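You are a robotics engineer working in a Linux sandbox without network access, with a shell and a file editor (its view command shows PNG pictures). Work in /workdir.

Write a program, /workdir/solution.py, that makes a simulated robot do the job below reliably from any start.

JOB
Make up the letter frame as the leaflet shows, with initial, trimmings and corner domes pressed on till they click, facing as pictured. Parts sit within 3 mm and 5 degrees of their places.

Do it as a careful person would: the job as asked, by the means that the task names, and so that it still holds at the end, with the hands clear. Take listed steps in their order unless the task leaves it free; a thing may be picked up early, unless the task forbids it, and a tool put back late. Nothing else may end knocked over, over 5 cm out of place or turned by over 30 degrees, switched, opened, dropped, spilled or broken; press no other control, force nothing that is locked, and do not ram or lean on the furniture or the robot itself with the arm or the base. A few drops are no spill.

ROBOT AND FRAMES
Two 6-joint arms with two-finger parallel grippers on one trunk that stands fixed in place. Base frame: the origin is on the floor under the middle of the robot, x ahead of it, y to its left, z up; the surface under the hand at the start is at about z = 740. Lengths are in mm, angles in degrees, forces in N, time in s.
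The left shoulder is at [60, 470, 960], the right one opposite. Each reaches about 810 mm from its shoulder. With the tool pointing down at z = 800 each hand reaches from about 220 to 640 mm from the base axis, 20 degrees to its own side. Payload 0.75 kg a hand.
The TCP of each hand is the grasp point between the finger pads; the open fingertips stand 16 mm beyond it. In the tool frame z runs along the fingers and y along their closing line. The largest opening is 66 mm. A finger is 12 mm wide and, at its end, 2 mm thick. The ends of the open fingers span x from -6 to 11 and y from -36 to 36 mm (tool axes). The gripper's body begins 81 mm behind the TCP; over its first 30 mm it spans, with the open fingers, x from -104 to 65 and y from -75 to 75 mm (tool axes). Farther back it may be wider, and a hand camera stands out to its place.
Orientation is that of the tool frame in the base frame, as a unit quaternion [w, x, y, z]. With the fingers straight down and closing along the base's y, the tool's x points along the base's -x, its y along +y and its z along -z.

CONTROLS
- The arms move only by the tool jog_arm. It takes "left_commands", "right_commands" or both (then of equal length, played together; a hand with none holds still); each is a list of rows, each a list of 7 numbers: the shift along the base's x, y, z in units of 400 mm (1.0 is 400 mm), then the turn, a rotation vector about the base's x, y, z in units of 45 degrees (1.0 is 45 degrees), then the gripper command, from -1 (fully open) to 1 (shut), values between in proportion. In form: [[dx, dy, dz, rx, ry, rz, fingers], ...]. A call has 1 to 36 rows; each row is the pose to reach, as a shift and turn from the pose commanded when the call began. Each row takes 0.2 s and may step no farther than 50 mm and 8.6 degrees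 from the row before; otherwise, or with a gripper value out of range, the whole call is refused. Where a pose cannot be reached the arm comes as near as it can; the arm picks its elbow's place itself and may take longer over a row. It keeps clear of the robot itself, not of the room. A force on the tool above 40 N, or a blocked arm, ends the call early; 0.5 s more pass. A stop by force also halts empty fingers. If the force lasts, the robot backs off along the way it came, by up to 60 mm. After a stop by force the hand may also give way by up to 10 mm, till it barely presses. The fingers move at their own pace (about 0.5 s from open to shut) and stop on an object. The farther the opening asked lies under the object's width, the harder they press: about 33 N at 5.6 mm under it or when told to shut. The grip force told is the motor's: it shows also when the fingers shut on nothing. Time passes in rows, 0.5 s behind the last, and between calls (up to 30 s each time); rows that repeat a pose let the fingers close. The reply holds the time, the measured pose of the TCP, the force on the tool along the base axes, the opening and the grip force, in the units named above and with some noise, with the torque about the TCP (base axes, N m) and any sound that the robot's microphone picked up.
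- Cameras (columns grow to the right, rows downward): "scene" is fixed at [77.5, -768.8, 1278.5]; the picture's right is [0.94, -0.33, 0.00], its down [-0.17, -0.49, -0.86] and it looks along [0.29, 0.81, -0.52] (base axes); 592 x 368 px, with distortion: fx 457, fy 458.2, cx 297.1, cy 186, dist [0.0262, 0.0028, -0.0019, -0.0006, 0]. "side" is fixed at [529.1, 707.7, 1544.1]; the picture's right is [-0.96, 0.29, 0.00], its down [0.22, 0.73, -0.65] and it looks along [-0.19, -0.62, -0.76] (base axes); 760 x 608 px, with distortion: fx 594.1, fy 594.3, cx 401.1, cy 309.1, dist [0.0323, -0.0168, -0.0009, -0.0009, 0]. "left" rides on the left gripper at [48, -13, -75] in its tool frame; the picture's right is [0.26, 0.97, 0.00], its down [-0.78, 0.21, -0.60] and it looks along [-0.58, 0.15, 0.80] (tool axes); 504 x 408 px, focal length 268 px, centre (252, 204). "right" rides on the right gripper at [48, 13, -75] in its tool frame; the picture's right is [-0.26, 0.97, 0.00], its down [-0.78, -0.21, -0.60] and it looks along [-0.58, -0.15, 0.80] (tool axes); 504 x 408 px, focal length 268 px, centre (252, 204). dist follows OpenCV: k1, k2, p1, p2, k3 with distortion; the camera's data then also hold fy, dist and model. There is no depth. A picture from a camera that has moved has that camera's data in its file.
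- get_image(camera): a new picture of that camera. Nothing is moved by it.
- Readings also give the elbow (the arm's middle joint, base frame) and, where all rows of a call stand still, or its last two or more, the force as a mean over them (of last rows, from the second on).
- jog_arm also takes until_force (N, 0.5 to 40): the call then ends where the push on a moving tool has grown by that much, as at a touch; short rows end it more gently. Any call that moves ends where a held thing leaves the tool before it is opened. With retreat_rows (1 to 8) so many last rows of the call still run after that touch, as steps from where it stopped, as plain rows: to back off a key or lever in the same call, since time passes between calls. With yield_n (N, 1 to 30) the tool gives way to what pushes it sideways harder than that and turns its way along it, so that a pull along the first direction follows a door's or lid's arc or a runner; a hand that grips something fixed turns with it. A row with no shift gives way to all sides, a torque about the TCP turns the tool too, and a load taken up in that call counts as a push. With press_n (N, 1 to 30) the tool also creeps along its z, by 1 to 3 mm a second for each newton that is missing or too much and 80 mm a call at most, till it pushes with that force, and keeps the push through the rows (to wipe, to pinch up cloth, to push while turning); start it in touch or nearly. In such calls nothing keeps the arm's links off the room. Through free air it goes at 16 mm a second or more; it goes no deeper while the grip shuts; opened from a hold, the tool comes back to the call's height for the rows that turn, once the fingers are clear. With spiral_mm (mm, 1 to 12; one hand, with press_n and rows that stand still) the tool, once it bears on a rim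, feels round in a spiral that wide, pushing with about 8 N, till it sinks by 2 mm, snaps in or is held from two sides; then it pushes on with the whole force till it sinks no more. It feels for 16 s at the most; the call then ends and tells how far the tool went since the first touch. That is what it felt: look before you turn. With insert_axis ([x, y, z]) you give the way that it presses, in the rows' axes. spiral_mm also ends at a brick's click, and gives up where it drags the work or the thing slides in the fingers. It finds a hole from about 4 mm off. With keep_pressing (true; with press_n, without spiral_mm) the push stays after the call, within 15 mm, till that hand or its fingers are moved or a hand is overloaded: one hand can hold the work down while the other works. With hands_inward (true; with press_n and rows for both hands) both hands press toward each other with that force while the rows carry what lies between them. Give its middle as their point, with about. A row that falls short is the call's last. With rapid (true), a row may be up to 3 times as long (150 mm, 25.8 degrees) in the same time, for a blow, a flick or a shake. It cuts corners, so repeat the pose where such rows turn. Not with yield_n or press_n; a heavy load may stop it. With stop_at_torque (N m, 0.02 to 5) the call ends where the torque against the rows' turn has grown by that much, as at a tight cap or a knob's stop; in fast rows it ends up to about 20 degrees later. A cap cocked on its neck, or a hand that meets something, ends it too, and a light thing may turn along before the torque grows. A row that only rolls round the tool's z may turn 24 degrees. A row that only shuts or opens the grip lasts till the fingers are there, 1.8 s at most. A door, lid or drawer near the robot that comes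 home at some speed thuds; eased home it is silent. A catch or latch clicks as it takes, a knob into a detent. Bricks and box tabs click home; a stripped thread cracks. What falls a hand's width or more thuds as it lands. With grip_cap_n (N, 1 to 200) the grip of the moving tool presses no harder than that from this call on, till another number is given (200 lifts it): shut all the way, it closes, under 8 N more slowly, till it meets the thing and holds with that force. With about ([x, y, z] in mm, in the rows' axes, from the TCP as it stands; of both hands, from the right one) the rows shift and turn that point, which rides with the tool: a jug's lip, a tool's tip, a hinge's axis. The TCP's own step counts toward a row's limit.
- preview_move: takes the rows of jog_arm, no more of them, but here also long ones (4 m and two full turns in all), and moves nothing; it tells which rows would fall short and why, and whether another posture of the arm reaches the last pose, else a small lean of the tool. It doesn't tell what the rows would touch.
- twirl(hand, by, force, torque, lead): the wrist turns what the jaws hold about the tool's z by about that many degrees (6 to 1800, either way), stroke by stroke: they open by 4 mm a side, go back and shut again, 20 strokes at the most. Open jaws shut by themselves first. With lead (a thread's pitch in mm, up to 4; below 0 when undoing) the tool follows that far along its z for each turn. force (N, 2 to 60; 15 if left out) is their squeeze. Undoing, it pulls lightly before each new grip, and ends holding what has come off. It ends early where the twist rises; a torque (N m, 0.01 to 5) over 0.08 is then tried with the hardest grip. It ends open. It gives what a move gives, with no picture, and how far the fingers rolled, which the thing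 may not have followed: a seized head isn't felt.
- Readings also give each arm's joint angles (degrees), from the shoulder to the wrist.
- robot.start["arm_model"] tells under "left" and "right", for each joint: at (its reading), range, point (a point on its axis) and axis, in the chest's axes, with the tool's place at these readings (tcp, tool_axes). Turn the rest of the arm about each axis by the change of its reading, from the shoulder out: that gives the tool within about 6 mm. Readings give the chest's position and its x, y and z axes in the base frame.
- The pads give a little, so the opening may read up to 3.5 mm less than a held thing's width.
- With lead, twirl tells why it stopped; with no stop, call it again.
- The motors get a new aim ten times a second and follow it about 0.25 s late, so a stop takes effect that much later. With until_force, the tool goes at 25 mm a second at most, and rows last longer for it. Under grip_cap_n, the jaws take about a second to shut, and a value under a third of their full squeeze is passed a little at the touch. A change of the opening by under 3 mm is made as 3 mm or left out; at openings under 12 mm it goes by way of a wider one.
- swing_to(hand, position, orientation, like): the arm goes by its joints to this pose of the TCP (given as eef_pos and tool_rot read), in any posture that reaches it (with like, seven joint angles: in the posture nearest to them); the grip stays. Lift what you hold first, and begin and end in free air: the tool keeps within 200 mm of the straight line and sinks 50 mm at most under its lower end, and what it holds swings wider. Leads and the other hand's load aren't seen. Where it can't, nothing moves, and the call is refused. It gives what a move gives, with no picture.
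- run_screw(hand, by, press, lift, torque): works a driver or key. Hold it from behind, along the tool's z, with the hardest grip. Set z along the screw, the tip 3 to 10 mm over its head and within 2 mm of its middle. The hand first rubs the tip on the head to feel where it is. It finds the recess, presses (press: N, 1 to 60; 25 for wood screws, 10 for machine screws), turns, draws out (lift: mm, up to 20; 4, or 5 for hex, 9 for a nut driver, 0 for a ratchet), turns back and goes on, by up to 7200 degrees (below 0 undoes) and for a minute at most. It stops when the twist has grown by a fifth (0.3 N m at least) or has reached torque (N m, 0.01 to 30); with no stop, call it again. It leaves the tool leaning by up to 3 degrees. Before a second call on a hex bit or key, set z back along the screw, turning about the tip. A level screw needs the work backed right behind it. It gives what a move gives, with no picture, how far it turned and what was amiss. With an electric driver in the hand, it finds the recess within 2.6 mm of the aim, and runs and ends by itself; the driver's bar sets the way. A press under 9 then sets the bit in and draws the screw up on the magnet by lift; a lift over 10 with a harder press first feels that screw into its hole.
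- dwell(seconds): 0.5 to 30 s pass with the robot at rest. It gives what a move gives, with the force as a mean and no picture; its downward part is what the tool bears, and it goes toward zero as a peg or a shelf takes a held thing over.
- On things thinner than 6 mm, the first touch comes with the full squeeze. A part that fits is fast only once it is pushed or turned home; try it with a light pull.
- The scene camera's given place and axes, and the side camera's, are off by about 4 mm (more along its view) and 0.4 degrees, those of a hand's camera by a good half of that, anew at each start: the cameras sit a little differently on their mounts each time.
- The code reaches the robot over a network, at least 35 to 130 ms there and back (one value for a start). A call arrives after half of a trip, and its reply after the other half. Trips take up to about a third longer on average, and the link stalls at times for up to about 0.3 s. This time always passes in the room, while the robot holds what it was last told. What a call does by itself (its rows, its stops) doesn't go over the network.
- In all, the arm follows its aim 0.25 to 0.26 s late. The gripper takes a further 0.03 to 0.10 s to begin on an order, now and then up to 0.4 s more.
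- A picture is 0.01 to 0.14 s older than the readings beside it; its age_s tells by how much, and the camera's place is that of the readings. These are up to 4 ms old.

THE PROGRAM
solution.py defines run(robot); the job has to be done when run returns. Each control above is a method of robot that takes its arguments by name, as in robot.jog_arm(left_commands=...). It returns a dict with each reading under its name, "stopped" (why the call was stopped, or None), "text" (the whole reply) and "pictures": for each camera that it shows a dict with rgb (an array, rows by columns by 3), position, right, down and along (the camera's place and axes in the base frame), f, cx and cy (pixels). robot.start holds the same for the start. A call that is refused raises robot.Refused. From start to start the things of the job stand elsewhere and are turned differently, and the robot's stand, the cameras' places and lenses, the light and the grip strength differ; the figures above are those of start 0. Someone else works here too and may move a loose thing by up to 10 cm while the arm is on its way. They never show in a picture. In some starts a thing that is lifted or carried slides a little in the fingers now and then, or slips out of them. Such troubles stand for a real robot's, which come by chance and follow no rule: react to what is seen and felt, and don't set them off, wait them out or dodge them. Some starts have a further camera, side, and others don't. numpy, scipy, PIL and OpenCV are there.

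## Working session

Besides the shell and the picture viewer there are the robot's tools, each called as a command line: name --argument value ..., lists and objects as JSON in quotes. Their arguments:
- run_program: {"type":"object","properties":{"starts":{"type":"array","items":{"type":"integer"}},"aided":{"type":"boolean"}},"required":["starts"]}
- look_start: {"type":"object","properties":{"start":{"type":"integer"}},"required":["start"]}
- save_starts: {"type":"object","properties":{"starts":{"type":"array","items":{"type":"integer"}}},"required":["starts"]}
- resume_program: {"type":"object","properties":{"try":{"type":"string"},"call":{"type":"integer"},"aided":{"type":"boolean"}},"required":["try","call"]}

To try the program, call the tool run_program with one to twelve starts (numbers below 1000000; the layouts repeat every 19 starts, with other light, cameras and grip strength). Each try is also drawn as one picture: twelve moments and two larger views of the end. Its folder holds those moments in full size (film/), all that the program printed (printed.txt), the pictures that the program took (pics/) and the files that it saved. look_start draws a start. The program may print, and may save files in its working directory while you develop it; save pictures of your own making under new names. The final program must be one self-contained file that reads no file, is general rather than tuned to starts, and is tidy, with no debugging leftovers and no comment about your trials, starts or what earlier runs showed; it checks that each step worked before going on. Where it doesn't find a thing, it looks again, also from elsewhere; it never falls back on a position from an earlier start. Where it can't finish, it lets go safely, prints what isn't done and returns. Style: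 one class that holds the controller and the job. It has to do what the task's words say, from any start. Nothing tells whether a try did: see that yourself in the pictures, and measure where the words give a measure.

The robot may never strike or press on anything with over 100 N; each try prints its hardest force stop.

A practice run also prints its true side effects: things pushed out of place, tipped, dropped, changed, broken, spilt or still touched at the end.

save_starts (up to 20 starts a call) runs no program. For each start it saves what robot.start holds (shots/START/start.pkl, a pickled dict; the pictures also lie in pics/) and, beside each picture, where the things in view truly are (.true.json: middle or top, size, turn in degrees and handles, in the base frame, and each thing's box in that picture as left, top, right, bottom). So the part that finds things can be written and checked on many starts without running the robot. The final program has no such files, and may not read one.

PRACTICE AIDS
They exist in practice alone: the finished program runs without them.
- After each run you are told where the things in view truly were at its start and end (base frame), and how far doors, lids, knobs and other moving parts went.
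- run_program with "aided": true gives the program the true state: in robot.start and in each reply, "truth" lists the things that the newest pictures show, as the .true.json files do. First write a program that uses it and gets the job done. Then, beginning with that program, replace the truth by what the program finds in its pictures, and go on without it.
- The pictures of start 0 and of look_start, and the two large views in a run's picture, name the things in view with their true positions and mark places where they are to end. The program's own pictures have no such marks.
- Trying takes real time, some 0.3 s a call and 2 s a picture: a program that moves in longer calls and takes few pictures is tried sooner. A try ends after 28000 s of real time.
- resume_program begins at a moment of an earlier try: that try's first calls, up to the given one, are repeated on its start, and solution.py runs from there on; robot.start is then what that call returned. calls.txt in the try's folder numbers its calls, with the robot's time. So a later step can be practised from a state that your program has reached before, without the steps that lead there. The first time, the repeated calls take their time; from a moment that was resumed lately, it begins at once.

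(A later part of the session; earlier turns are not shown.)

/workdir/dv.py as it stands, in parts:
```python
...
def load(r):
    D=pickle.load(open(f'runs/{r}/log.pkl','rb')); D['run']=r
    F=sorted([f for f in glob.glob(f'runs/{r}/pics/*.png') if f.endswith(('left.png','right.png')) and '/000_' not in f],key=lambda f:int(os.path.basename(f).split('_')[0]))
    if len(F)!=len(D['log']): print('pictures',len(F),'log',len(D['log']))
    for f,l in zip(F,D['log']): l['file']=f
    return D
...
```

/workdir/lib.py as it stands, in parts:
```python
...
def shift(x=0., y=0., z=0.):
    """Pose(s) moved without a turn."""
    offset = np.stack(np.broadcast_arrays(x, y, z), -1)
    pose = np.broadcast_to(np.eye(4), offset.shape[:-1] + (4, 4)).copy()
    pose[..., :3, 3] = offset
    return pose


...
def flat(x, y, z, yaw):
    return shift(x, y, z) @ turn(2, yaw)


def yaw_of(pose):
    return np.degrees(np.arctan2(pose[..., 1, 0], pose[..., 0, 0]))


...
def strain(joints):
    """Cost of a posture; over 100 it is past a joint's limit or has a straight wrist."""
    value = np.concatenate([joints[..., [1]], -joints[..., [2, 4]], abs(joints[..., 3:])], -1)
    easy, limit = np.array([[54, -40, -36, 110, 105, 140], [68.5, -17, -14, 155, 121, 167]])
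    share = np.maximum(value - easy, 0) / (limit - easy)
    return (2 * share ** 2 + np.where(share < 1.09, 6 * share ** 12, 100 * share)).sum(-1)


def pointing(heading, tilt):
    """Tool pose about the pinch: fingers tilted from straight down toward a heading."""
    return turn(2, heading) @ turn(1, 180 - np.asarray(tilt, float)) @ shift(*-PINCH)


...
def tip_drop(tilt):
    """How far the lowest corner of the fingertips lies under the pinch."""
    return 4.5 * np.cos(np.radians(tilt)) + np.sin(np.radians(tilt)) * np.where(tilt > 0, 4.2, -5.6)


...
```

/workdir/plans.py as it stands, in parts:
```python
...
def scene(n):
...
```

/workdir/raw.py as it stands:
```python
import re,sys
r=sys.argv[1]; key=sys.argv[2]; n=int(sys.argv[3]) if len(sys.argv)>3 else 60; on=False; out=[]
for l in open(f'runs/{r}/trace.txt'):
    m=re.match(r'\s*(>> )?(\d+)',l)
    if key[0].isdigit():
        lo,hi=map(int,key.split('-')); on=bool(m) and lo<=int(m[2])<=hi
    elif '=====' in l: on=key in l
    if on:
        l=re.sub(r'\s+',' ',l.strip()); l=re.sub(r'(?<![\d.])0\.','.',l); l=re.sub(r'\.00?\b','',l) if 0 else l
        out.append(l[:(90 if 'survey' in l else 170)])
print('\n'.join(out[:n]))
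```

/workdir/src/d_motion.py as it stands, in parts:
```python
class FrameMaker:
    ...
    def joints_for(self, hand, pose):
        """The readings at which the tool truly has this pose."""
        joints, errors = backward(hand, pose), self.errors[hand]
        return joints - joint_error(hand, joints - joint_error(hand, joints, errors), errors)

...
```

```bash
cd /workdir; cat src/dev.py src/e19.py src/z_run.py mock.py plans.py; cat p1.txt
```

```text
# ---- development wrapper
import pickle, time, traceback
np.set_printoptions(precision=2,suppress=True,linewidth=220)
class Tap:
    def __init__(s,robot): s.r=robot; s.start=robot.start; s.Refused=robot.Refused; s.n=0; s.last=None
    def __getattr__(s,k):
        def f(**kw):
            s.n+=1; r=getattr(s.r,k)(**kw); s.last=r
            if k!='get_image':
                for ln in r['text'].split('\n'):
                    if not ln.startswith(('left','right','chest','time_s','stops so')): OUT.append(f'   >> {s.n} {ln[:200]}')
            return r
        return f
OUT=[]
def fmt(v):
    if isinstance(v,(float,np.floating)): return f'{v:.2f}'
    if isinstance(v,(tuple,list)): return '('+' '.join(map(fmt,v))+')'
    if isinstance(v,np.ndarray): return '['+' '.join(f'{x:.1f}' for x in v.ravel())+']'
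    return str(v)
class Dev(FrameMaker):
    TRIES=10
    def __init__(s,robot): s.log=[]; s.tag=''; s.truth=None; s.pushes=None; super().__init__(Tap(robot))
    def trace(s,*v): OUT.append(f'{s.robot.n} '+' '.join(map(fmt,v)))
    def look(s,hand):
        import sys
        v=super().look(hand); r=s.robot.last; s.truth=r.get('truth'); v.n=s.robot.n; f=sys._getframe(1); tag=f.f_code.co_name
        while f.f_code.co_name in ('look_at','close_view','<listcomp>'): f=f.f_back; tag=f.f_code.co_name
        s.log.append(dict(n=s.robot.n,tag=tag,name=s.tag,hand=hand,q=s.readings(hand),now={k:v for k,v in s.now.items() if k.startswith(hand)},err=s.errors[hand].copy(),board=s.board.copy(),w=s.now[hand+'_gripper_width'],truth=s.truth,green=s.green[hand],focal=v.focal,
                          held=s.held and (s.held.part.kind.name,s.held.pose.copy()),parts=[(p.kind.name,None if p.pose is None else p.pose.copy(),p.done) for p in s.parts],tray=s.tray,riser=s.riser))
        return v
    inject=None; fails=0; allowed=2
    def play(s,hand,path,opening=None,**k):
        import sys
        if s.inject is not None and s.held and sys._getframe(2).f_code.co_name=='set_on_pegs' and sys._getframe(1).f_code.co_name=='travel':
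            rng,s.inject=s.inject,None; P=(inverse(s.board)@s.tool(hand,path)@s.held.pose)[:,:2,3]; over=np.nonzero((abs(P)<[130,105]).all(1))[0]
            i=int(rng.choice(over if len(over) else len(path))); i=max(min(i,len(path)-3)-2,0)
            super().play(hand,path[:i+1]); super().play(hand,path[i:i+4],s.held.width+14); super().play(hand,[s.aim[hand]]*2); super().play(hand,[s.aim[hand]]*5,0)
            raise InterruptedError('injected drop')
        try: super().play(hand,path,opening,**k)
        finally:
            if s.pushes is not None: s.pushes.append((*(spot_of(s.tool(hand),s.pp)-s.p0),s.now[hand+'_ft_force'][2]))
    def bear_down(s,hand,point,forces,floor,*more):
        s.pp=point; s.p0=spot_of(s.tool(hand),point); s.pushes=[]
        try: return super().bear_down(hand,point,forces,floor,*more)
        finally: s.trace('   push',' '.join(f'{p[2]:.1f}/{p[3]:.0f}' for p in s.pushes),'side',np.array(s.pushes[-1][:2])); s.pushes=None
    def tell(s,name):
        key=name.split()[-1]; s.trace('truth',[(np.array(x['centre']),x['yaw'],x['tilt']) for x in s.truth or [] if key in x['name'] and abs(x['centre'][1]-s.board[1,3])<160 and abs(x['centre'][0]-s.board[0,3])<140])
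    def inspect(s,part):
        sus=part.suspect; r=super().inspect(part)
        if sus or part.askew or not r: s.tell(part.kind.name)
        return r
    def fit_part(s,name,place):
        s.tag=name; s.trace('=====',name,place[:2,3],'cpu',round(time.process_time()))
        try: super().fit_part(name,place)
        except Exception as e:
            s.trace('FAILED',e); print('FAILED',name,str(e)[:80]); s.fails+=1
            if not isinstance(e,RuntimeError): OUT.append(traceback.format_exc())
            if s.fails>s.allowed: raise
            if s.held: s.recover()
    def share_out(s,chart,sought):
        r=super().share_out(chart,sought); s.trace('survey',r,[(p.kind.name[:7],None if p.pose is None else np.r_[p.pose[:2,3],yaw_of(p.pose)].round()) for p in s.parts if not p.done]); return r
    def closeups(s):
        s.tag='end'
        for u,v in ((0,-47),(-60,10),(60,0)): s.look_at(moved(s.board,circle(30,10,u,v)),150)
        s.look_at(moved(s.board,circle(100,10)),300); s.withdraw()
    def prepare(s):
        super().prepare()
        for h in HANDS:
            M=[project(Record(pose=camera_pose(h,x.joints,s.errors[h]),**vars(x)),moved(s.board,PEGS)[x.numbers])-x.pixels for x in s.sightings if x.hand==h]
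            s.trace(h,len(M),'rms',float(np.sqrt((np.vstack(M)**2).mean())),s.errors[h][:12],s.errors[h][24:])
        s.trace('board',s.board[:3,3],yaw_of(s.board))
    def save(s):
        open('trace.txt','w').write('\n'.join(OUT)+'\n')
        pickle.dump(dict(log=s.log,errors=s.errors,board=s.board,sight=s.sightings,start=s.robot.start.get('truth')),open('log.pkl','wb'))
def run(robot):
    b=Dev(robot)
    try: b.do_job(); b.closeups()
    except Exception as e: OUT.append(traceback.format_exc()); print('CRASH',str(e)[:100])
    finally: b.save(); print('calls',b.robot.n,'pictures',len(b.log),'cpu',round(time.process_time()))


def run(robot):
    FrameMaker(robot).do_job()
# exercises the control flow with stubbed vision and a rigid fake arm
import sys,random,plans
src=open('solution.py').read(); exec(src)
rng=np.random.default_rng(int(sys.argv[2])); P=float(sys.argv[3])
def flaky(pose): return (pose@flat(0,0,0,rng.normal()*1.5), .3 if rng.random()<P else .9)
locate=lambda v,k,p,l: flaky(p); follow=lambda v,s,p,sp,f:(p,.9); traced=lambda v,s,p:s; measure=lambda v,k,p: flaky(p)
best_fit=lambda v,s,st,*a: flaky(st[0]); measure_askew=lambda v,k,p:(p@shift(z=3)@turn(0,rng.choice([0,30]) if k.size<60 else 0),.8)
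mosaic=lambda *a: Record(grid=np.zeros((3,3,2)),free=np.ones((3,3),np.float32),corner=np.zeros(2),pitch=2.,tints=np.zeros((3,3,3))); best_match=lambda *a:(0,0,0,0)
S=pickle.load(open('shots/0/start.pkl','rb'))
class R:
    start=S; Refused=KeyError
    def dwell(s,**k): return S
class M(Dev):
    def __init__(s):
        s.q={h:backward(h,shift(290,400*SIDE[h],900)@pointing(0,0)) for h in HANDS}; super().__init__(R()); s.now=dict(S); s.floor=None
        b=plans.scene(int(sys.argv[1])); s.board,s.tray,s.right_limit=b.board,b.tray,b.right_limit; s.parts=b.parts
        for p in s.parts: p.kind=KINDS[p.kind.name]
        s.open_view={h:make_view(S['pictures'][h],np.eye(4),CAMERA_MOUNT[h],66) for h in HANDS}
    def readings(s,h): return s.q[h]
    def note(s,r): pass
    def prepare(s): pass
    def anchored(s,v): return v
    def survey(s,k=None): s.surveys+=1; return True
    def look(s,h): return Record(pose=s.tool(h)@CAMERA_MOUNT[h])
    def swing(s,h,j): s.q[h]=j
    def travel(s,h,pose,opening=None):
        super().travel(h,pose,opening); s.q[h]=s.joints_for(h,pose)
        if s.held and rng.random()<P/2: s.now[h+'_gripper_width']=rng.choice([0,s.held.width]); raise InterruptedError('x')
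    def glide(s,h,pose,*a,**k): super().glide(h,pose,*a,**k); s.q[h]=s.joints_for(h,pose)
    def grip(s,part,move,pose): s.w=move.width; return super().grip(part,move,pose)
    def set_fingers(s,h,o,**k): s.now[h+'_gripper_width']=getattr(s,'w',0)
    def bear_down(s,h,point,forces,floor,pivots=(),depth=0):
        z=spot_of(s.tool(h),point)[2]; s.pp=point
        if len(forces)>3 and rng.random()<.6: s.clicks+=1
        return z if len(forces)<2 or rng.random()<P else floor
FrameMaker.play=lambda s,h,path,opening=None,**k: (np.minimum(path,JOINT_CEILING),s.aim.__setitem__(h,path[-1]))
m=M()
if len(sys.argv)>4: (sprigs(m) if sys.argv[4]=='s' else drops(m,range(20),1))
else: m.do_job(); m.closeups()
open('mock.txt','w').write('\n'.join(OUT))
from inst import *
import json
B={0:(437,70),1:(490,73),2:(532,66),3:(442,70),4:(547,64),5:(541,-74),6:(439,53),7:(493,80),8:(491,22),9:(488,68),10:(484,69),11:(589,17),12:(440,-30),13:(441,-19),14:(541,14),15:(543,17),16:(537,-22),17:(495,123),18:(593,76)}
NAME=dict(large='large rose',small='small rose',medium='medium rose',dome='corner dome',sprig='leaf sprig',fly='butterfly',white='white bead',blue='blue bead',yellow='yellow bead')
ERR=dict(zip([12,11,5,9,2,0,2,14,0,12,14,16,0],pickle.load(open('errs.pkl','rb'))))
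import glob
for d in sorted(glob.glob('runs/02[2-9]_*')):
    try: L=pickle.load(open(d+'/log.pkl','rb'))
    except Exception: continue
    k=int(d.split('start')[1])%19; B[k]=tuple(L['board'][:2,3]); ERR[k]=L['errors']
def scene(n):
    T={}
    for f in glob.glob(f'shots/{n}/pics/*.true.json'):
        j=json.load(open(f)); j=j if isinstance(j,list) else j.get('things') or list(j.values())[0]
        for t in j: T[(t['name'],*t['centre'])]=t
    M=[t for t in T.values() if t['name']=='corner dome']; c=np.mean([t['centre'] for t in M],0); tray=flat(c[0],c[1],744,M[0]['yaw'])@inverse(flat(332.5,-254,744,-97))
    b=FrameMaker.__new__(FrameMaker); b.board=flat(*B[n],748,-90); b.riser=None; b.active=None; b.parts=[]; b.errors=ERR.get(n,{h:np.zeros(30) for h in HANDS})
    def add(name,pose): b.parts.append(Record(kind=KINDS[name],pose=pose,done=False,regrips=0,suspect=False,askew=False,bad_grips=[]))
    for k,(x,y,a) in REF.items(): add(NAME[k.rstrip('0123')],tray@flat(x,y,744,dict(white=300,blue=30,yellow=40).get(k,a)-97))
    for t in T.values():
        nm={'mount card':'card','dotted initial':'initial'}.get(t['name'],t['name'])
        if nm in('card','initial','long moulding','short moulding'): add(nm,flat(*t['centre'][:2],t['foot_top_z'][0],t['yaw']))
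    b.tray=tray@flat(377,-259.5,744,-97); b.right_limit=moved(b.tray,TRAY_RIM.solids[0])[:,1].min()-10
    return b
if __name__=='__main__':
  for n in map(int,sys.argv[1:]) if sys.argv[1:] else range(19):
    b=scene(n); o=f'{n:2d} '; t=time.time()
    for name,*pl in STEPS:
        place=flat(*pl); L=[p for p in b.parts if p.kind.name==name and not p.done]
        if not L: o+=' ?'+name; continue
        part=min(L,key=lambda p:norm((p.pose-b.board@place)[:2,3])); o+=' '+''.join(w[0] for w in name.split())+':'
        if name=='card': b.riser=part.pose
        for i in range(3):
            m=b.plan(part,place); tl=180-slope_of(m.grip); o+=f"{m.hand[0].upper()}{'-' if m.grip[2,0]>1e-3 else ''}{tl:.0f}"+('>' if m.rest is not None else (f'l{slope_of(m.ending.lean):.0f}' if slope_of(m.ending.lean)>1 else '')+'e'*m.ending.early)
            if m.rest is None or m.cost>100: o+=f'({m.cost:.0f})' if m.cost>7 else ''; break
            part.pose=m.rest; part.regrips+=1
        part.done=True; part.pose=b.board@place
    print(o,f'{time.time()-t:.0f}s',flush=True)
18  c:L0>L30 i:L35 yb:R0>L15 wb:R0>L20 bb:R40 lr:R0>L50(20) sr:R0>L40 mr:R0>R35 sr:R0>L20 lr:R5>L10 b:R-5>L30 ls:R25>L40 lm:L35l16e(30) lm:L-5 sm:L-10 sm:L0>R35 cd:R0>L30 cd:R55(25) cd:R5>L5 cd:R20 9s
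11  c:L0>L45l4(9) i:R45(8) yb:R40 wb:R35 bb:R30 lr:R45 sr:R35 mr:R0>R30 sr:R20>L30 lr:R0>L20 b:R25>L35 ls:R40>L40(49) lm:L35l24e(44) lm:L20 sm:L-15 sm:L5>R35 cd:R0>L40 cd:R45 cd:R10>L5 cd:R10 6s
 5  c:R20 i:R-25 yb:R15 wb:R10 bb:R5 lr:R15 sr:R10 mr:R5 sr:R5>R25 lr:R25 b:R35 ls:R10 lm:L20>R30l4(10) lm:L25 sm:L25 sm:L20>R-5 cd:R0>L40 cd:R20 cd:R20 cd:R0 3s
```

```bash
cd /workdir; cat > t117.py <<'E'
from plans import *
np.set_printoptions(precision=1,suppress=True,linewidth=200)
import glob
for d in sorted(glob.glob('runs/0[23]*_start*')):
    if int(d.split('start')[1])%19!=18: continue
    try: L=pickle.load(open(d+'/log.pkl','rb'))
    except Exception: continue
    b=scene(18); b.errors=L['errors']; b.board=L['board']; print(d,b.board[:3,3],yaw_of(b.board), b.errors['right'][:12])
    goal=b.board@flat(104,79,12+1.5,0)
    for t in (45,50,52.5,55,57.5,60):
        best=[]
        for h in range(0,360,5):
            pose=goal@shift(z=2+tip_drop(t))@pointing(h,t)
            q=b.joints_for('right',pose); best.append((float(strain(q)),h,q))
        best.sort(key=lambda x:x[0]); print('  ',t,[(round(s),h,q) for s,h,q in best[:2]])
E
python3 t117.py; python3 raw.py 035_start208 1655-1760 70
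```

```text
runs/022_start37 [586.2  72.  748. ] -89.83386709732272 [-0.7 -0.2  0.2  1.8 -0.2 -4.4 -0.   0.7 -1.2  1.6  0.8 -0. ]
   45 [(159, 125, array([36.5, 76.3, 23.9, -2.9, 35.3,  6. ])), (162, 130, array([35.3, 76.7, 23. ,  4.7, 36. , -4.6]))]
   50 [(123, 125, array([36.6, 71.3, 36.7, -3.7, 22.4,  6.8])), (124, 130, array([35.2, 71.5, 36.3,  9.2, 23.2, -9.1]))]
   52.5 [(115, 125, array([36.6, 70. , 40.8, -4.4, 17.1,  7.6])), (116, 130, array([ 35.2,  70.2,  40.4,  13. ,  18. , -12.9]))]
   55 [(23, 120, array([ 38.1,  69.5,  43.4, -28.7,  14.2,  34.9])), (25, 130, array([ 35.1,  69.4,  43.7,  19.4,  13.3, -19.3]))]
   57.5 [(25, 135, array([ 33.5,  69.5,  44.9,  49.2,  13.8, -52.2])), (116, 115, array([ 39.6,  69.8,  44.3, -55.1,  15.3,  64.4]))]
   60 [(26, 115, array([ 39.8,  69.5,  46.6, -72.3,  13.5,  81.5])), (118, 140, array([ 31.9,  70.4,  44.7,  68.3,  17.8, -74.3]))]
runs/023_start56 [586.1  70.7 747.9] -89.89644403335186 [-0.9  0.7 -0.3  1.8 -0.  -4.4 -0.   1.9 -2.8  0.6  1.   0. ]
   45 [(156, 125, array([36.5, 75.9, 24.7, -2.9, 34.7,  6. ])), (159, 130, array([35.3, 76.3, 24. ,  4.9, 35.4, -4.8]))]
   50 [(123, 125, array([36.6, 71.3, 36.9, -3.7, 22.1,  6.8])), (124, 130, array([35.2, 71.5, 36.5,  9.4, 22.8, -9.4]))]
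   52.5 [(116, 125, array([36.6, 70.1, 40.9, -4.4, 16.9,  7.5])), (117, 130, array([ 35.1,  70.2,  40.5,  13.3,  17.7, -13.3]))]
   55 [(25, 120, array([ 38.1,  69.6,  43.4, -29.1,  13.9,  35.4])), (27, 130, array([ 35.1,  69.4,  43.7,  19.9,  13.1, -20. ]))]
   57.5 [(26, 135, array([ 33.5,  69.6,  45. ,  50.1,  13.6, -53.4])), (117, 115, array([ 39.6,  69.9,  44.3, -56. ,  15.2,  65.3]))]
   60 [(27, 115, array([ 39.8,  69.6,  46.6, -73.4,  13.4,  82.7])), (119, 140, array([ 31.9,  70.5,  44.7,  69. ,  17.7, -75.3]))]
runs/025_start75 [585.9  70.9 748. ] -89.89479321270649 [-0.3  1.  -0.6  1.6 -0.4 -4.3  0.   2.2 -3.5 -0.2  0.3  0. ]
   45 [(156, 125, array([36.5, 75.8, 24.9, -2.9, 34.6,  5.9])), (158, 130, array([35.3, 76.1, 24.1,  4.8, 35.2, -4.9]))]
   50 [(122, 125, array([36.6, 71.2, 37. , -3.7, 22. ,  6.8])), (124, 130, array([35.2, 71.4, 36.6,  9.3, 22.8, -9.4]))]
   52.5 [(115, 125, array([36.6, 70. , 41. , -4.5, 16.8,  7.5])), (116, 130, array([ 35.2,  70.2,  40.6,  13.2,  17.7, -13.3]))]
   55 [(24, 120, array([ 38.1,  69.5,  43.5, -29.2,  13.9,  35.4])), (26, 130, array([ 35.1,  69.4,  43.8,  19.8,  13. , -19.9]))]
   57.5 [(25, 135, array([ 33.5,  69.5,  45. ,  50.1,  13.6, -53.4])), (116, 115, array([ 39.6,  69.8,  44.4, -55.9,  15.2,  65.3]))]
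   60 [(26, 115, array([ 39.8,  69.5,  46.7, -73.2,  13.5,  82.6])), (118, 140, array([ 31.9,  70.4,  44.8,  69.2,  17.7, -75.4]))]
runs/029_start94 [586.3  71.8 748.1] -89.8675346307152 [-0.4 -0.6  0.6  1.9 -0.7 -4.4  0.   0.4  0.1  2.6 -1.2 -0. ]
   45 [(158, 125, array([36.6, 76. , 24.4, -2.9, 35. ,  6. ])), (161, 130, array([35.3, 76.4, 23.6,  4.8, 35.7, -4.7]))]
   50 [(122, 125, array([36.6, 71.1, 37.1, -3.7, 22.2,  6.8])), (123, 130, array([35.2, 71.3, 36.7,  9.2, 22.9, -9.2]))]
   52.5 [(114, 125, array([36.6, 69.9, 41.2, -4.4, 16.9,  7.5])), (115, 130, array([ 35.2,  70.1,  40.8,  13. ,  17.8, -13.1]))]
   55 [(22, 120, array([ 38.1,  69.4,  43.7, -28.8,  14. ,  35. ])), (25, 130, array([ 35.1,  69.2,  44. ,  19.4,  13.1, -19.4]))]
   57.5 [(22, 115, array([ 39.7,  69.7,  44.6, -55.4,  15.3,  64.6])), (23, 135, array([ 33.5,  69.4,  45.3,  49.3,  13.7, -52.5]))]
   60 [(24, 115, array([ 39.8,  69.4,  47. , -72.6,  13.6,  81.7])), (117, 140, array([ 31.9,  70.3,  45. ,  68.5,  17.8, -74.6]))]
runs/033_start113 [586.7  71.  747.9] -89.925817308574 [-0.9  0.1  0.1  1.9 -0.1 -4.4 -0.   0.8 -1.5  0.7  0.2  0. ]
   45 [(157, 125, array([36.6, 76. , 24.5, -3. , 34.9,  6.1])), (160, 130, array([35.4, 76.3, 23.7,  4.7, 35.6, -4.6]))]
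   50 [(122, 125, array([36.6, 71.1, 37. , -3.8, 22.2,  6.9])), (123, 130, array([35.2, 71.4, 36.5,  9.2, 22.9, -9.2]))]
   52.5 [(115, 125, array([36.6, 69.9, 41. , -4.5, 16.9,  7.6])), (116, 130, array([ 35.2,  70.1,  40.6,  13. ,  17.8, -13. ]))]
   55 [(23, 120, array([ 38.1,  69.4,  43.5, -29. ,  14. ,  35.2])), (25, 130, array([ 35.1,  69.3,  43.8,  19.5,  13.1, -19.5]))]
   57.5 [(23, 115, array([ 39.7,  69.7,  44.4, -55.6,  15.2,  64.9])), (24, 135, array([ 33.6,  69.4,  45.1,  49.5,  13.6, -52.7]))]
   60 [(25, 115, array([ 39.8,  69.4,  46.7, -72.9,  13.4,  82.1])), (117, 140, array([ 31.9,  70.4,  44.8,  68.6,  17.7, -74.8]))]
runs/034_start113 [586.7  71.  747.9] -89.925817308574 [-0.9  0.1  0.1  1.9 -0.1 -4.4 -0.   0.8 -1.5  0.7  0.2  0. ]
   45 [(157, 125, array([36.6, 76. , 24.5, -3. , 34.9,  6.1])), (160, 130, array([35.4, 76.3, 23.7,  4.7, 35.6, -4.6]))]
   50 [(122, 125, array([36.6, 71.1, 37. , -3.8, 22.2,  6.9])), (123, 130, array([35.2, 71.4, 36.5,  9.2, 22.9, -9.2]))]
   52.5 [(115, 125, array([36.6, 69.9, 41. , -4.5, 16.9,  7.6])), (116, 130, array([ 35.2,  70.1,  40.6,  13. ,  17.8, -13. ]))]
   55 [(23, 120, array([ 38.1,  69.4,  43.5, -29. ,  14. ,  35.2])), (25, 130, array([ 35.1,  69.3,  43.8,  19.5,  13.1, -19.5]))]
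   57.5 [(23, 115, array([ 39.7,  69.7,  44.4, -55.6,  15.2,  64.9])), (24, 135, array([ 33.6,  69.4,  45.1,  49.5,  13.6, -52.7]))]
   60 [(25, 115, array([ 39.8,  69.4,  46.7, -72.9,  13.4,  82.1])), (117, 140, array([ 31.9,  70.4,  44.8,  68.6,  17.7, -74.8]))]
runs/035_start208 [585.7  71.4 748.2] -89.7990312847244 [-0.8 -1.1  0.8  1.9 -0.1 -4.4 -0.   0.3 -0.6  1.4  0.7  0. ]
   45 [(157, 125, array([36.5, 76. , 24.7, -2.8, 34.8,  6. ])), (160, 130, array([35.3, 76.3, 23.9,  4.9, 35.5, -4.8]))]
   50 [(122, 125, array([36.6, 71.2, 37.1, -3.6, 22.1,  6.7])), (124, 130, array([35.2, 71.4, 36.6,  9.4, 22.8, -9.4]))]
   52.5 [(115, 125, array([36.6, 70. , 41. , -4.2, 16.8,  7.4])), (116, 130, array([ 35.1,  70.2,  40.6,  13.3,  17.7, -13.3]))]
   55 [(24, 120, array([ 38.1,  69.5,  43.6, -28.9,  13.9,  35.2])), (26, 130, array([ 35.1,  69.3,  43.9,  19.9,  13. , -19.9]))]
   57.5 [(24, 115, array([ 39.6,  69.8,  44.5, -55.7,  15.1,  65. ])), (25, 135, array([ 33.5,  69.5,  45.1,  49.9,  13.6, -53. ]))]
   60 [(26, 115, array([ 39.7,  69.5,  46.8, -73.1,  13.3,  82.3])), (118, 140, array([ 31.9,  70.4,  44.8,  68.8,  17.7, -75. ]))]
1655 push -4.2/2 -4.6/6 -4.8/11 -4.8/11 -4.9/13 -6.1/15 -5.7/2 side [.0 -.1]
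1655 set .00 .00 -.37 12
1659 placed .85 [.9 -1.4 .0] -.00
1659 ===== corner dome [104.0 79.0] cpu 81
1663 inspect corner dome .37 .87 [473.7 -226.5 744.0] -7.71 [1.7 -.5]
1663 plan right 27.28 tilt 55.00 rest (lean .00 False)
1667 above right .60 [.5 2.6] .00
1675 push -.1/10 -.0/4 side [.3 .7]
1675 rise 1.99
1681 between .67 [.4 -1.7] .00
1684 shut 14.80 .76 [-.7 .3 -.0] .05
1689 hover .67 [.6 .1] -2.51 .00 14.80
1710 push -.1/10 2.3/4 side [.7 1.4]
1711 felt 1.91 .91 [-.9 -.6]
1713 hover .66 [-.2 .0] 1.09 .00 14.80
1726 at [.6 -1.8 1.1]
1732 push -1.3/7 -1.5/9 -1.5/11 -2.2/11 -2.3/11 2.1/4 side [2.4 2.2]
1732 set .00 .00 5.88 12
1735 hover .66 [-1.4 .3] 9.24 .00 14.80
1741 at [1.8 -.3 1.1]
1751 push -3.0/6 -3.6/6 -5.5/5 -5.9/7 -6.4/5 -6.5/9 -6.5/9 -6.5/8 -6.5/8 3.9/4 side [2.5 2.1]
1751 set 1.55 -.33 1.57 12
1755 unsure .44 [-2.3 6.1 .0] .00
1758 unsure .42 [-2.6 5.9 .0] 4.37
```

```bash
cd /workdir; for r in 025_start75 029_start94 033_start113 034_start113; do echo == $r; grep -A32 '===== corner dome \[104.0 79.0\]' runs/$r/trace.txt | awk '/=====/{n++} n<2' | grep -v 'inspect\|between\|above\|rise\|shut' | cut -c1-200; done; sed -n '/^1726 /,/^1755/p' runs/035_start208/trace.txt | cut -c1-200
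```

```text
== 025_start75
1742 ===== corner dome [104.0 79.0] cpu 96
1746 plan right 27.43 tilt 55.00 rest (lean 0.00 False)
1760    push -0.1/8 0.0/4 side [0.4 0.5]
1773 hover 0.59 [0.1 0.2] -3.16 0.00 14.80
1790    push -0.0/6 0.1/4 side [0.1 -0.0]
1791 felt 1.73 0.81 [-1.0 -0.1]
1793 hover 0.60 [-0.2 -0.3] 1.78 -0.00 14.80
1808 at [0.5 -1.5 -0.3]
1818    push -1.7/4 -2.0/6 -6.1/7 -6.2/9 -6.5/8 -6.9/12 -6.9/9 -6.9/10 -6.8/9 -3.8/3 side [-0.4 1.8]
1818 set 0 0 -0.10 12
1822 unsure 0.52 [0.1 4.2 0.0] 0.00
1826 placed 0.86 [-0.4 1.1 0.0] -5.12
1856    push -0.4/8 -1.0/8 -0.9/9 -1.6/10 -15.3/9 -14.6/5 -14.4/2 -15.1/7 -15.2/8 -15.2/10 -9.6/5 side [-7.5 10.9]
1856 pressed right 15.34 0.78 [2.0 2.0] (0 0) -14.24 12
1860 placed 0.79 [1.0 1.3 1.5] -0.00
1891    push -3.7/8 -3.7/8 -3.7/6 -5.1/5 -5.4/7 -8.2/7 -7.8/9 -7.9/7 -8.4/10 -8.2/7 -7.4/8 side [-4.8 6.0]
1891 pressed right 15.34 0.83 [1.9 0.4] (1.70 0) -4.50 12
1895 placed 0.76 [0.5 1.6 1.5] 0.00
   >> 1913 heard: snap
1914    push -0.3/7 -0.7/15 -0.7/12 -3.1/13 -0.0/5 side [1.8 -0.7]
1914 pressed right 15.34 0.72 [1.9 0.3] (-1.70 0) -2.14 13
1918 placed 0.84 [0.9 -0.9 1.5] 0.00
== 029_start94
1790 ===== corner dome [104.0 79.0] cpu 83
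1795 plan right 25.58 tilt 55.00 rest (lean 0.00 False)
1804    push -0.9/6 -0.9/8 0.1/2 side [0.4 0.1]
1816 hover 0.76 [0.0 6.3] -0.78 -0.00 14.60
1821    push -0.0/11 0.1/7 side [0.3 0.3]
1822 felt 9.40 0.79 [2.2 -0.3]
1824 hover 0.75 [0.2 -1.9] -0.56 -0.00 14.60
1831 at [-0.0 -0.1 -4.8]
1839    push -0.5/6 -0.8/11 -0.9/11 -0.8/9 -0.9/9 -0.8/8 -1.0/8 1.9/4 side [0.8 0.2]
1839 set 0.00 0.00 1.22 12
1843 unsure 0.60 [3.8 -2.8 0.0] -0.00
1846 placed 0.82 [1.0 -0.5 0.0] -4.95
   >> 1858 heard: snap
1859    push -0.8/12 -0.8/11 -1.8/15 -0.4/3 side [1.7 -0.7]
1859 pressed right 14.50 0.80 [3.5 2.4] (0 0) -0.58 13
1863 placed 0.86 [1.0 -0.8 1.5] 0.00
== 033_start113
1609 ===== corner dome [104.0 79.0] cpu 105
1613 plan right 26.42 tilt 55.00 rest (lean 0.00 False)
1623    push -0.1/6 0.0/3 side [0.2 -0.2]
1636 hover 0.63 [0.4 0.1] -1.76 0.00 14.80
1643    push -1.4/6 -1.3/8 0.1/3 side [-0.2 0.9]
1644 felt 1.39 0.89 [-0.6 -0.4]
1646 hover 0.63 [0.4 0.1] -1.84 0.00 14.80
1650 at [-0.1 0.6 0.4]
1661    push -2.2/6 -2.6/8 -3.2/7 -5.7/5 -5.9/6 -5.9/5 -6.0/6 -6.9/7 -6.9/8 -7.0/6 -6.3/5 side [-0.1 -0.1]
1661 set 0.00 0.00 0.49 12
1665 placed 0.65 [0.5 3.1 0.0] -0.00
1694    push -0.3/9 -0.9/15 -0.6/11 -0.9/12 -21.0/5 -10.8/4 side [6.7 -5.6]
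1694 pressed right 14.95 0.80 [1.0 0.5] (0 0) -20.34 12
1698 placed 0.76 [-0.7 1.5 1.5] 0.00
1722    push -1.8/6 -1.8/9 -1.7/8 -2.7/11 -10.0/4 -16.1/5 -15.0/4 -14.5/2 -16.4/6 -16.2/4 -16.7/8 -16.5/4 -9.8/4 side [-5.6 9.4]
1722 pressed right 14.95 0.83 [0.7 0.9] (1.70 0) -14.31 12
1726 placed 0.76 [1.1 1.0 1.5] -0.00
1752    push -1.0/8 -1.2/8 -2.8/11 -15.3/9 -15.0/8 -15.2/9 -15.1/4 -15.3/6 -15.4/7 -15.3/7 -14.0/5 side [4.3 -6.7]
1752 pressed right 14.95 0.82 [1.6 -0.4] (-1.70 0) -14.47 12
1756 placed 0.78 [-0.9 0.6 1.5] 0.00
1784    push -5.0/8 -5.1/12 -5.4/8 -5.6/14 -14.6/10 -14.6/8 -14.4/5 -14.8/10 -14.8/8 -12.5/5 side [-4.8 6.0]
1784 pressed right 14.95 0.74 [0.7 1.6] (0.50 1.70) -14.53 12
1788 placed 0.79 [0.4 1.8 1.5] -0.00
1809    push -0.6/8 -14.5/3 -12.5/5 -12.8/6 -13.2/2 -14.9/8 -13.0/1 -15.0/4 -15.1/8 -15.0/4 -6.1/6 side [3.6 -2.6]
1809 pressed right 14.95 0.80 [1.3 0.3] (0.50 -1.70) -14.40 12
1813 placed 0.80 [-1.0 0.5 1.5] -0.00
1813 FAILED the corner dome is on its peg but would not click
== 034_start113
8 ===== corner dome [104.0 79.0] cpu 1
11 plan right 26.42 tilt 55.00 rest (lean 0.00 False)
27    push -0.1/6 0.5/4 side [0.3 0.3]
40 hover 0.70 [-0.0 -0.0] -0.02 0.00 14.80
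56    push -0.7/7 -0.6/8 0.3/3 side [0.0 0.5]
57 felt 0.72 0.95 [0.4 -0.6]
59 hover 0.72 [0.1 -0.0] 0.15 0.00 14.80
77 at [0.0 0.6 -1.3]
87    push -5.2/5 -5.0/6 -6.2/10 -6.5/10 -6.5/7 -6.6/9 -6.5/10 -6.5/9 -6.6/8 -4.5/2 side [0.9 0.3]
87 set 0.00 0.00 -0.85 0
91 placed 0.68 [-1.1 3.3 0.0] -0.00
   >> 105 heard: snap
106    push -0.5/10 -0.7/9 -1.6/12 -1.8/13 -2.4/15 2.5/4 side [1.6 1.1]
106 pressed right 14.95 0.77 [1.8 1.0] (0 0) -2.05 1
110 placed 0.83 [0.6 -0.2 1.5] -0.00
1726 at [0.6 -1.8 1.1]
1732    push -1.3/7 -1.5/9 -1.5/11 -2.2/11 -2.3/11 2.1/4 side [2.4 2.2]
1732 set 0.00 0.00 5.88 12
1735 hover 0.66 [-1.4 0.3] 9.24 0.00 14.80
1741 at [1.8 -0.3 1.1]
1751    push -3.0/6 -3.6/6 -5.5/5 -5.9/7 -6.4/5 -6.5/9 -6.5/9 -6.5/8 -6.5/8 3.9/4 side [2.5 2.1]
1751 set 1.55 -0.33 1.57 12
1755 unsure 0.44 [-2.3 6.1 0.0] 0.00
```

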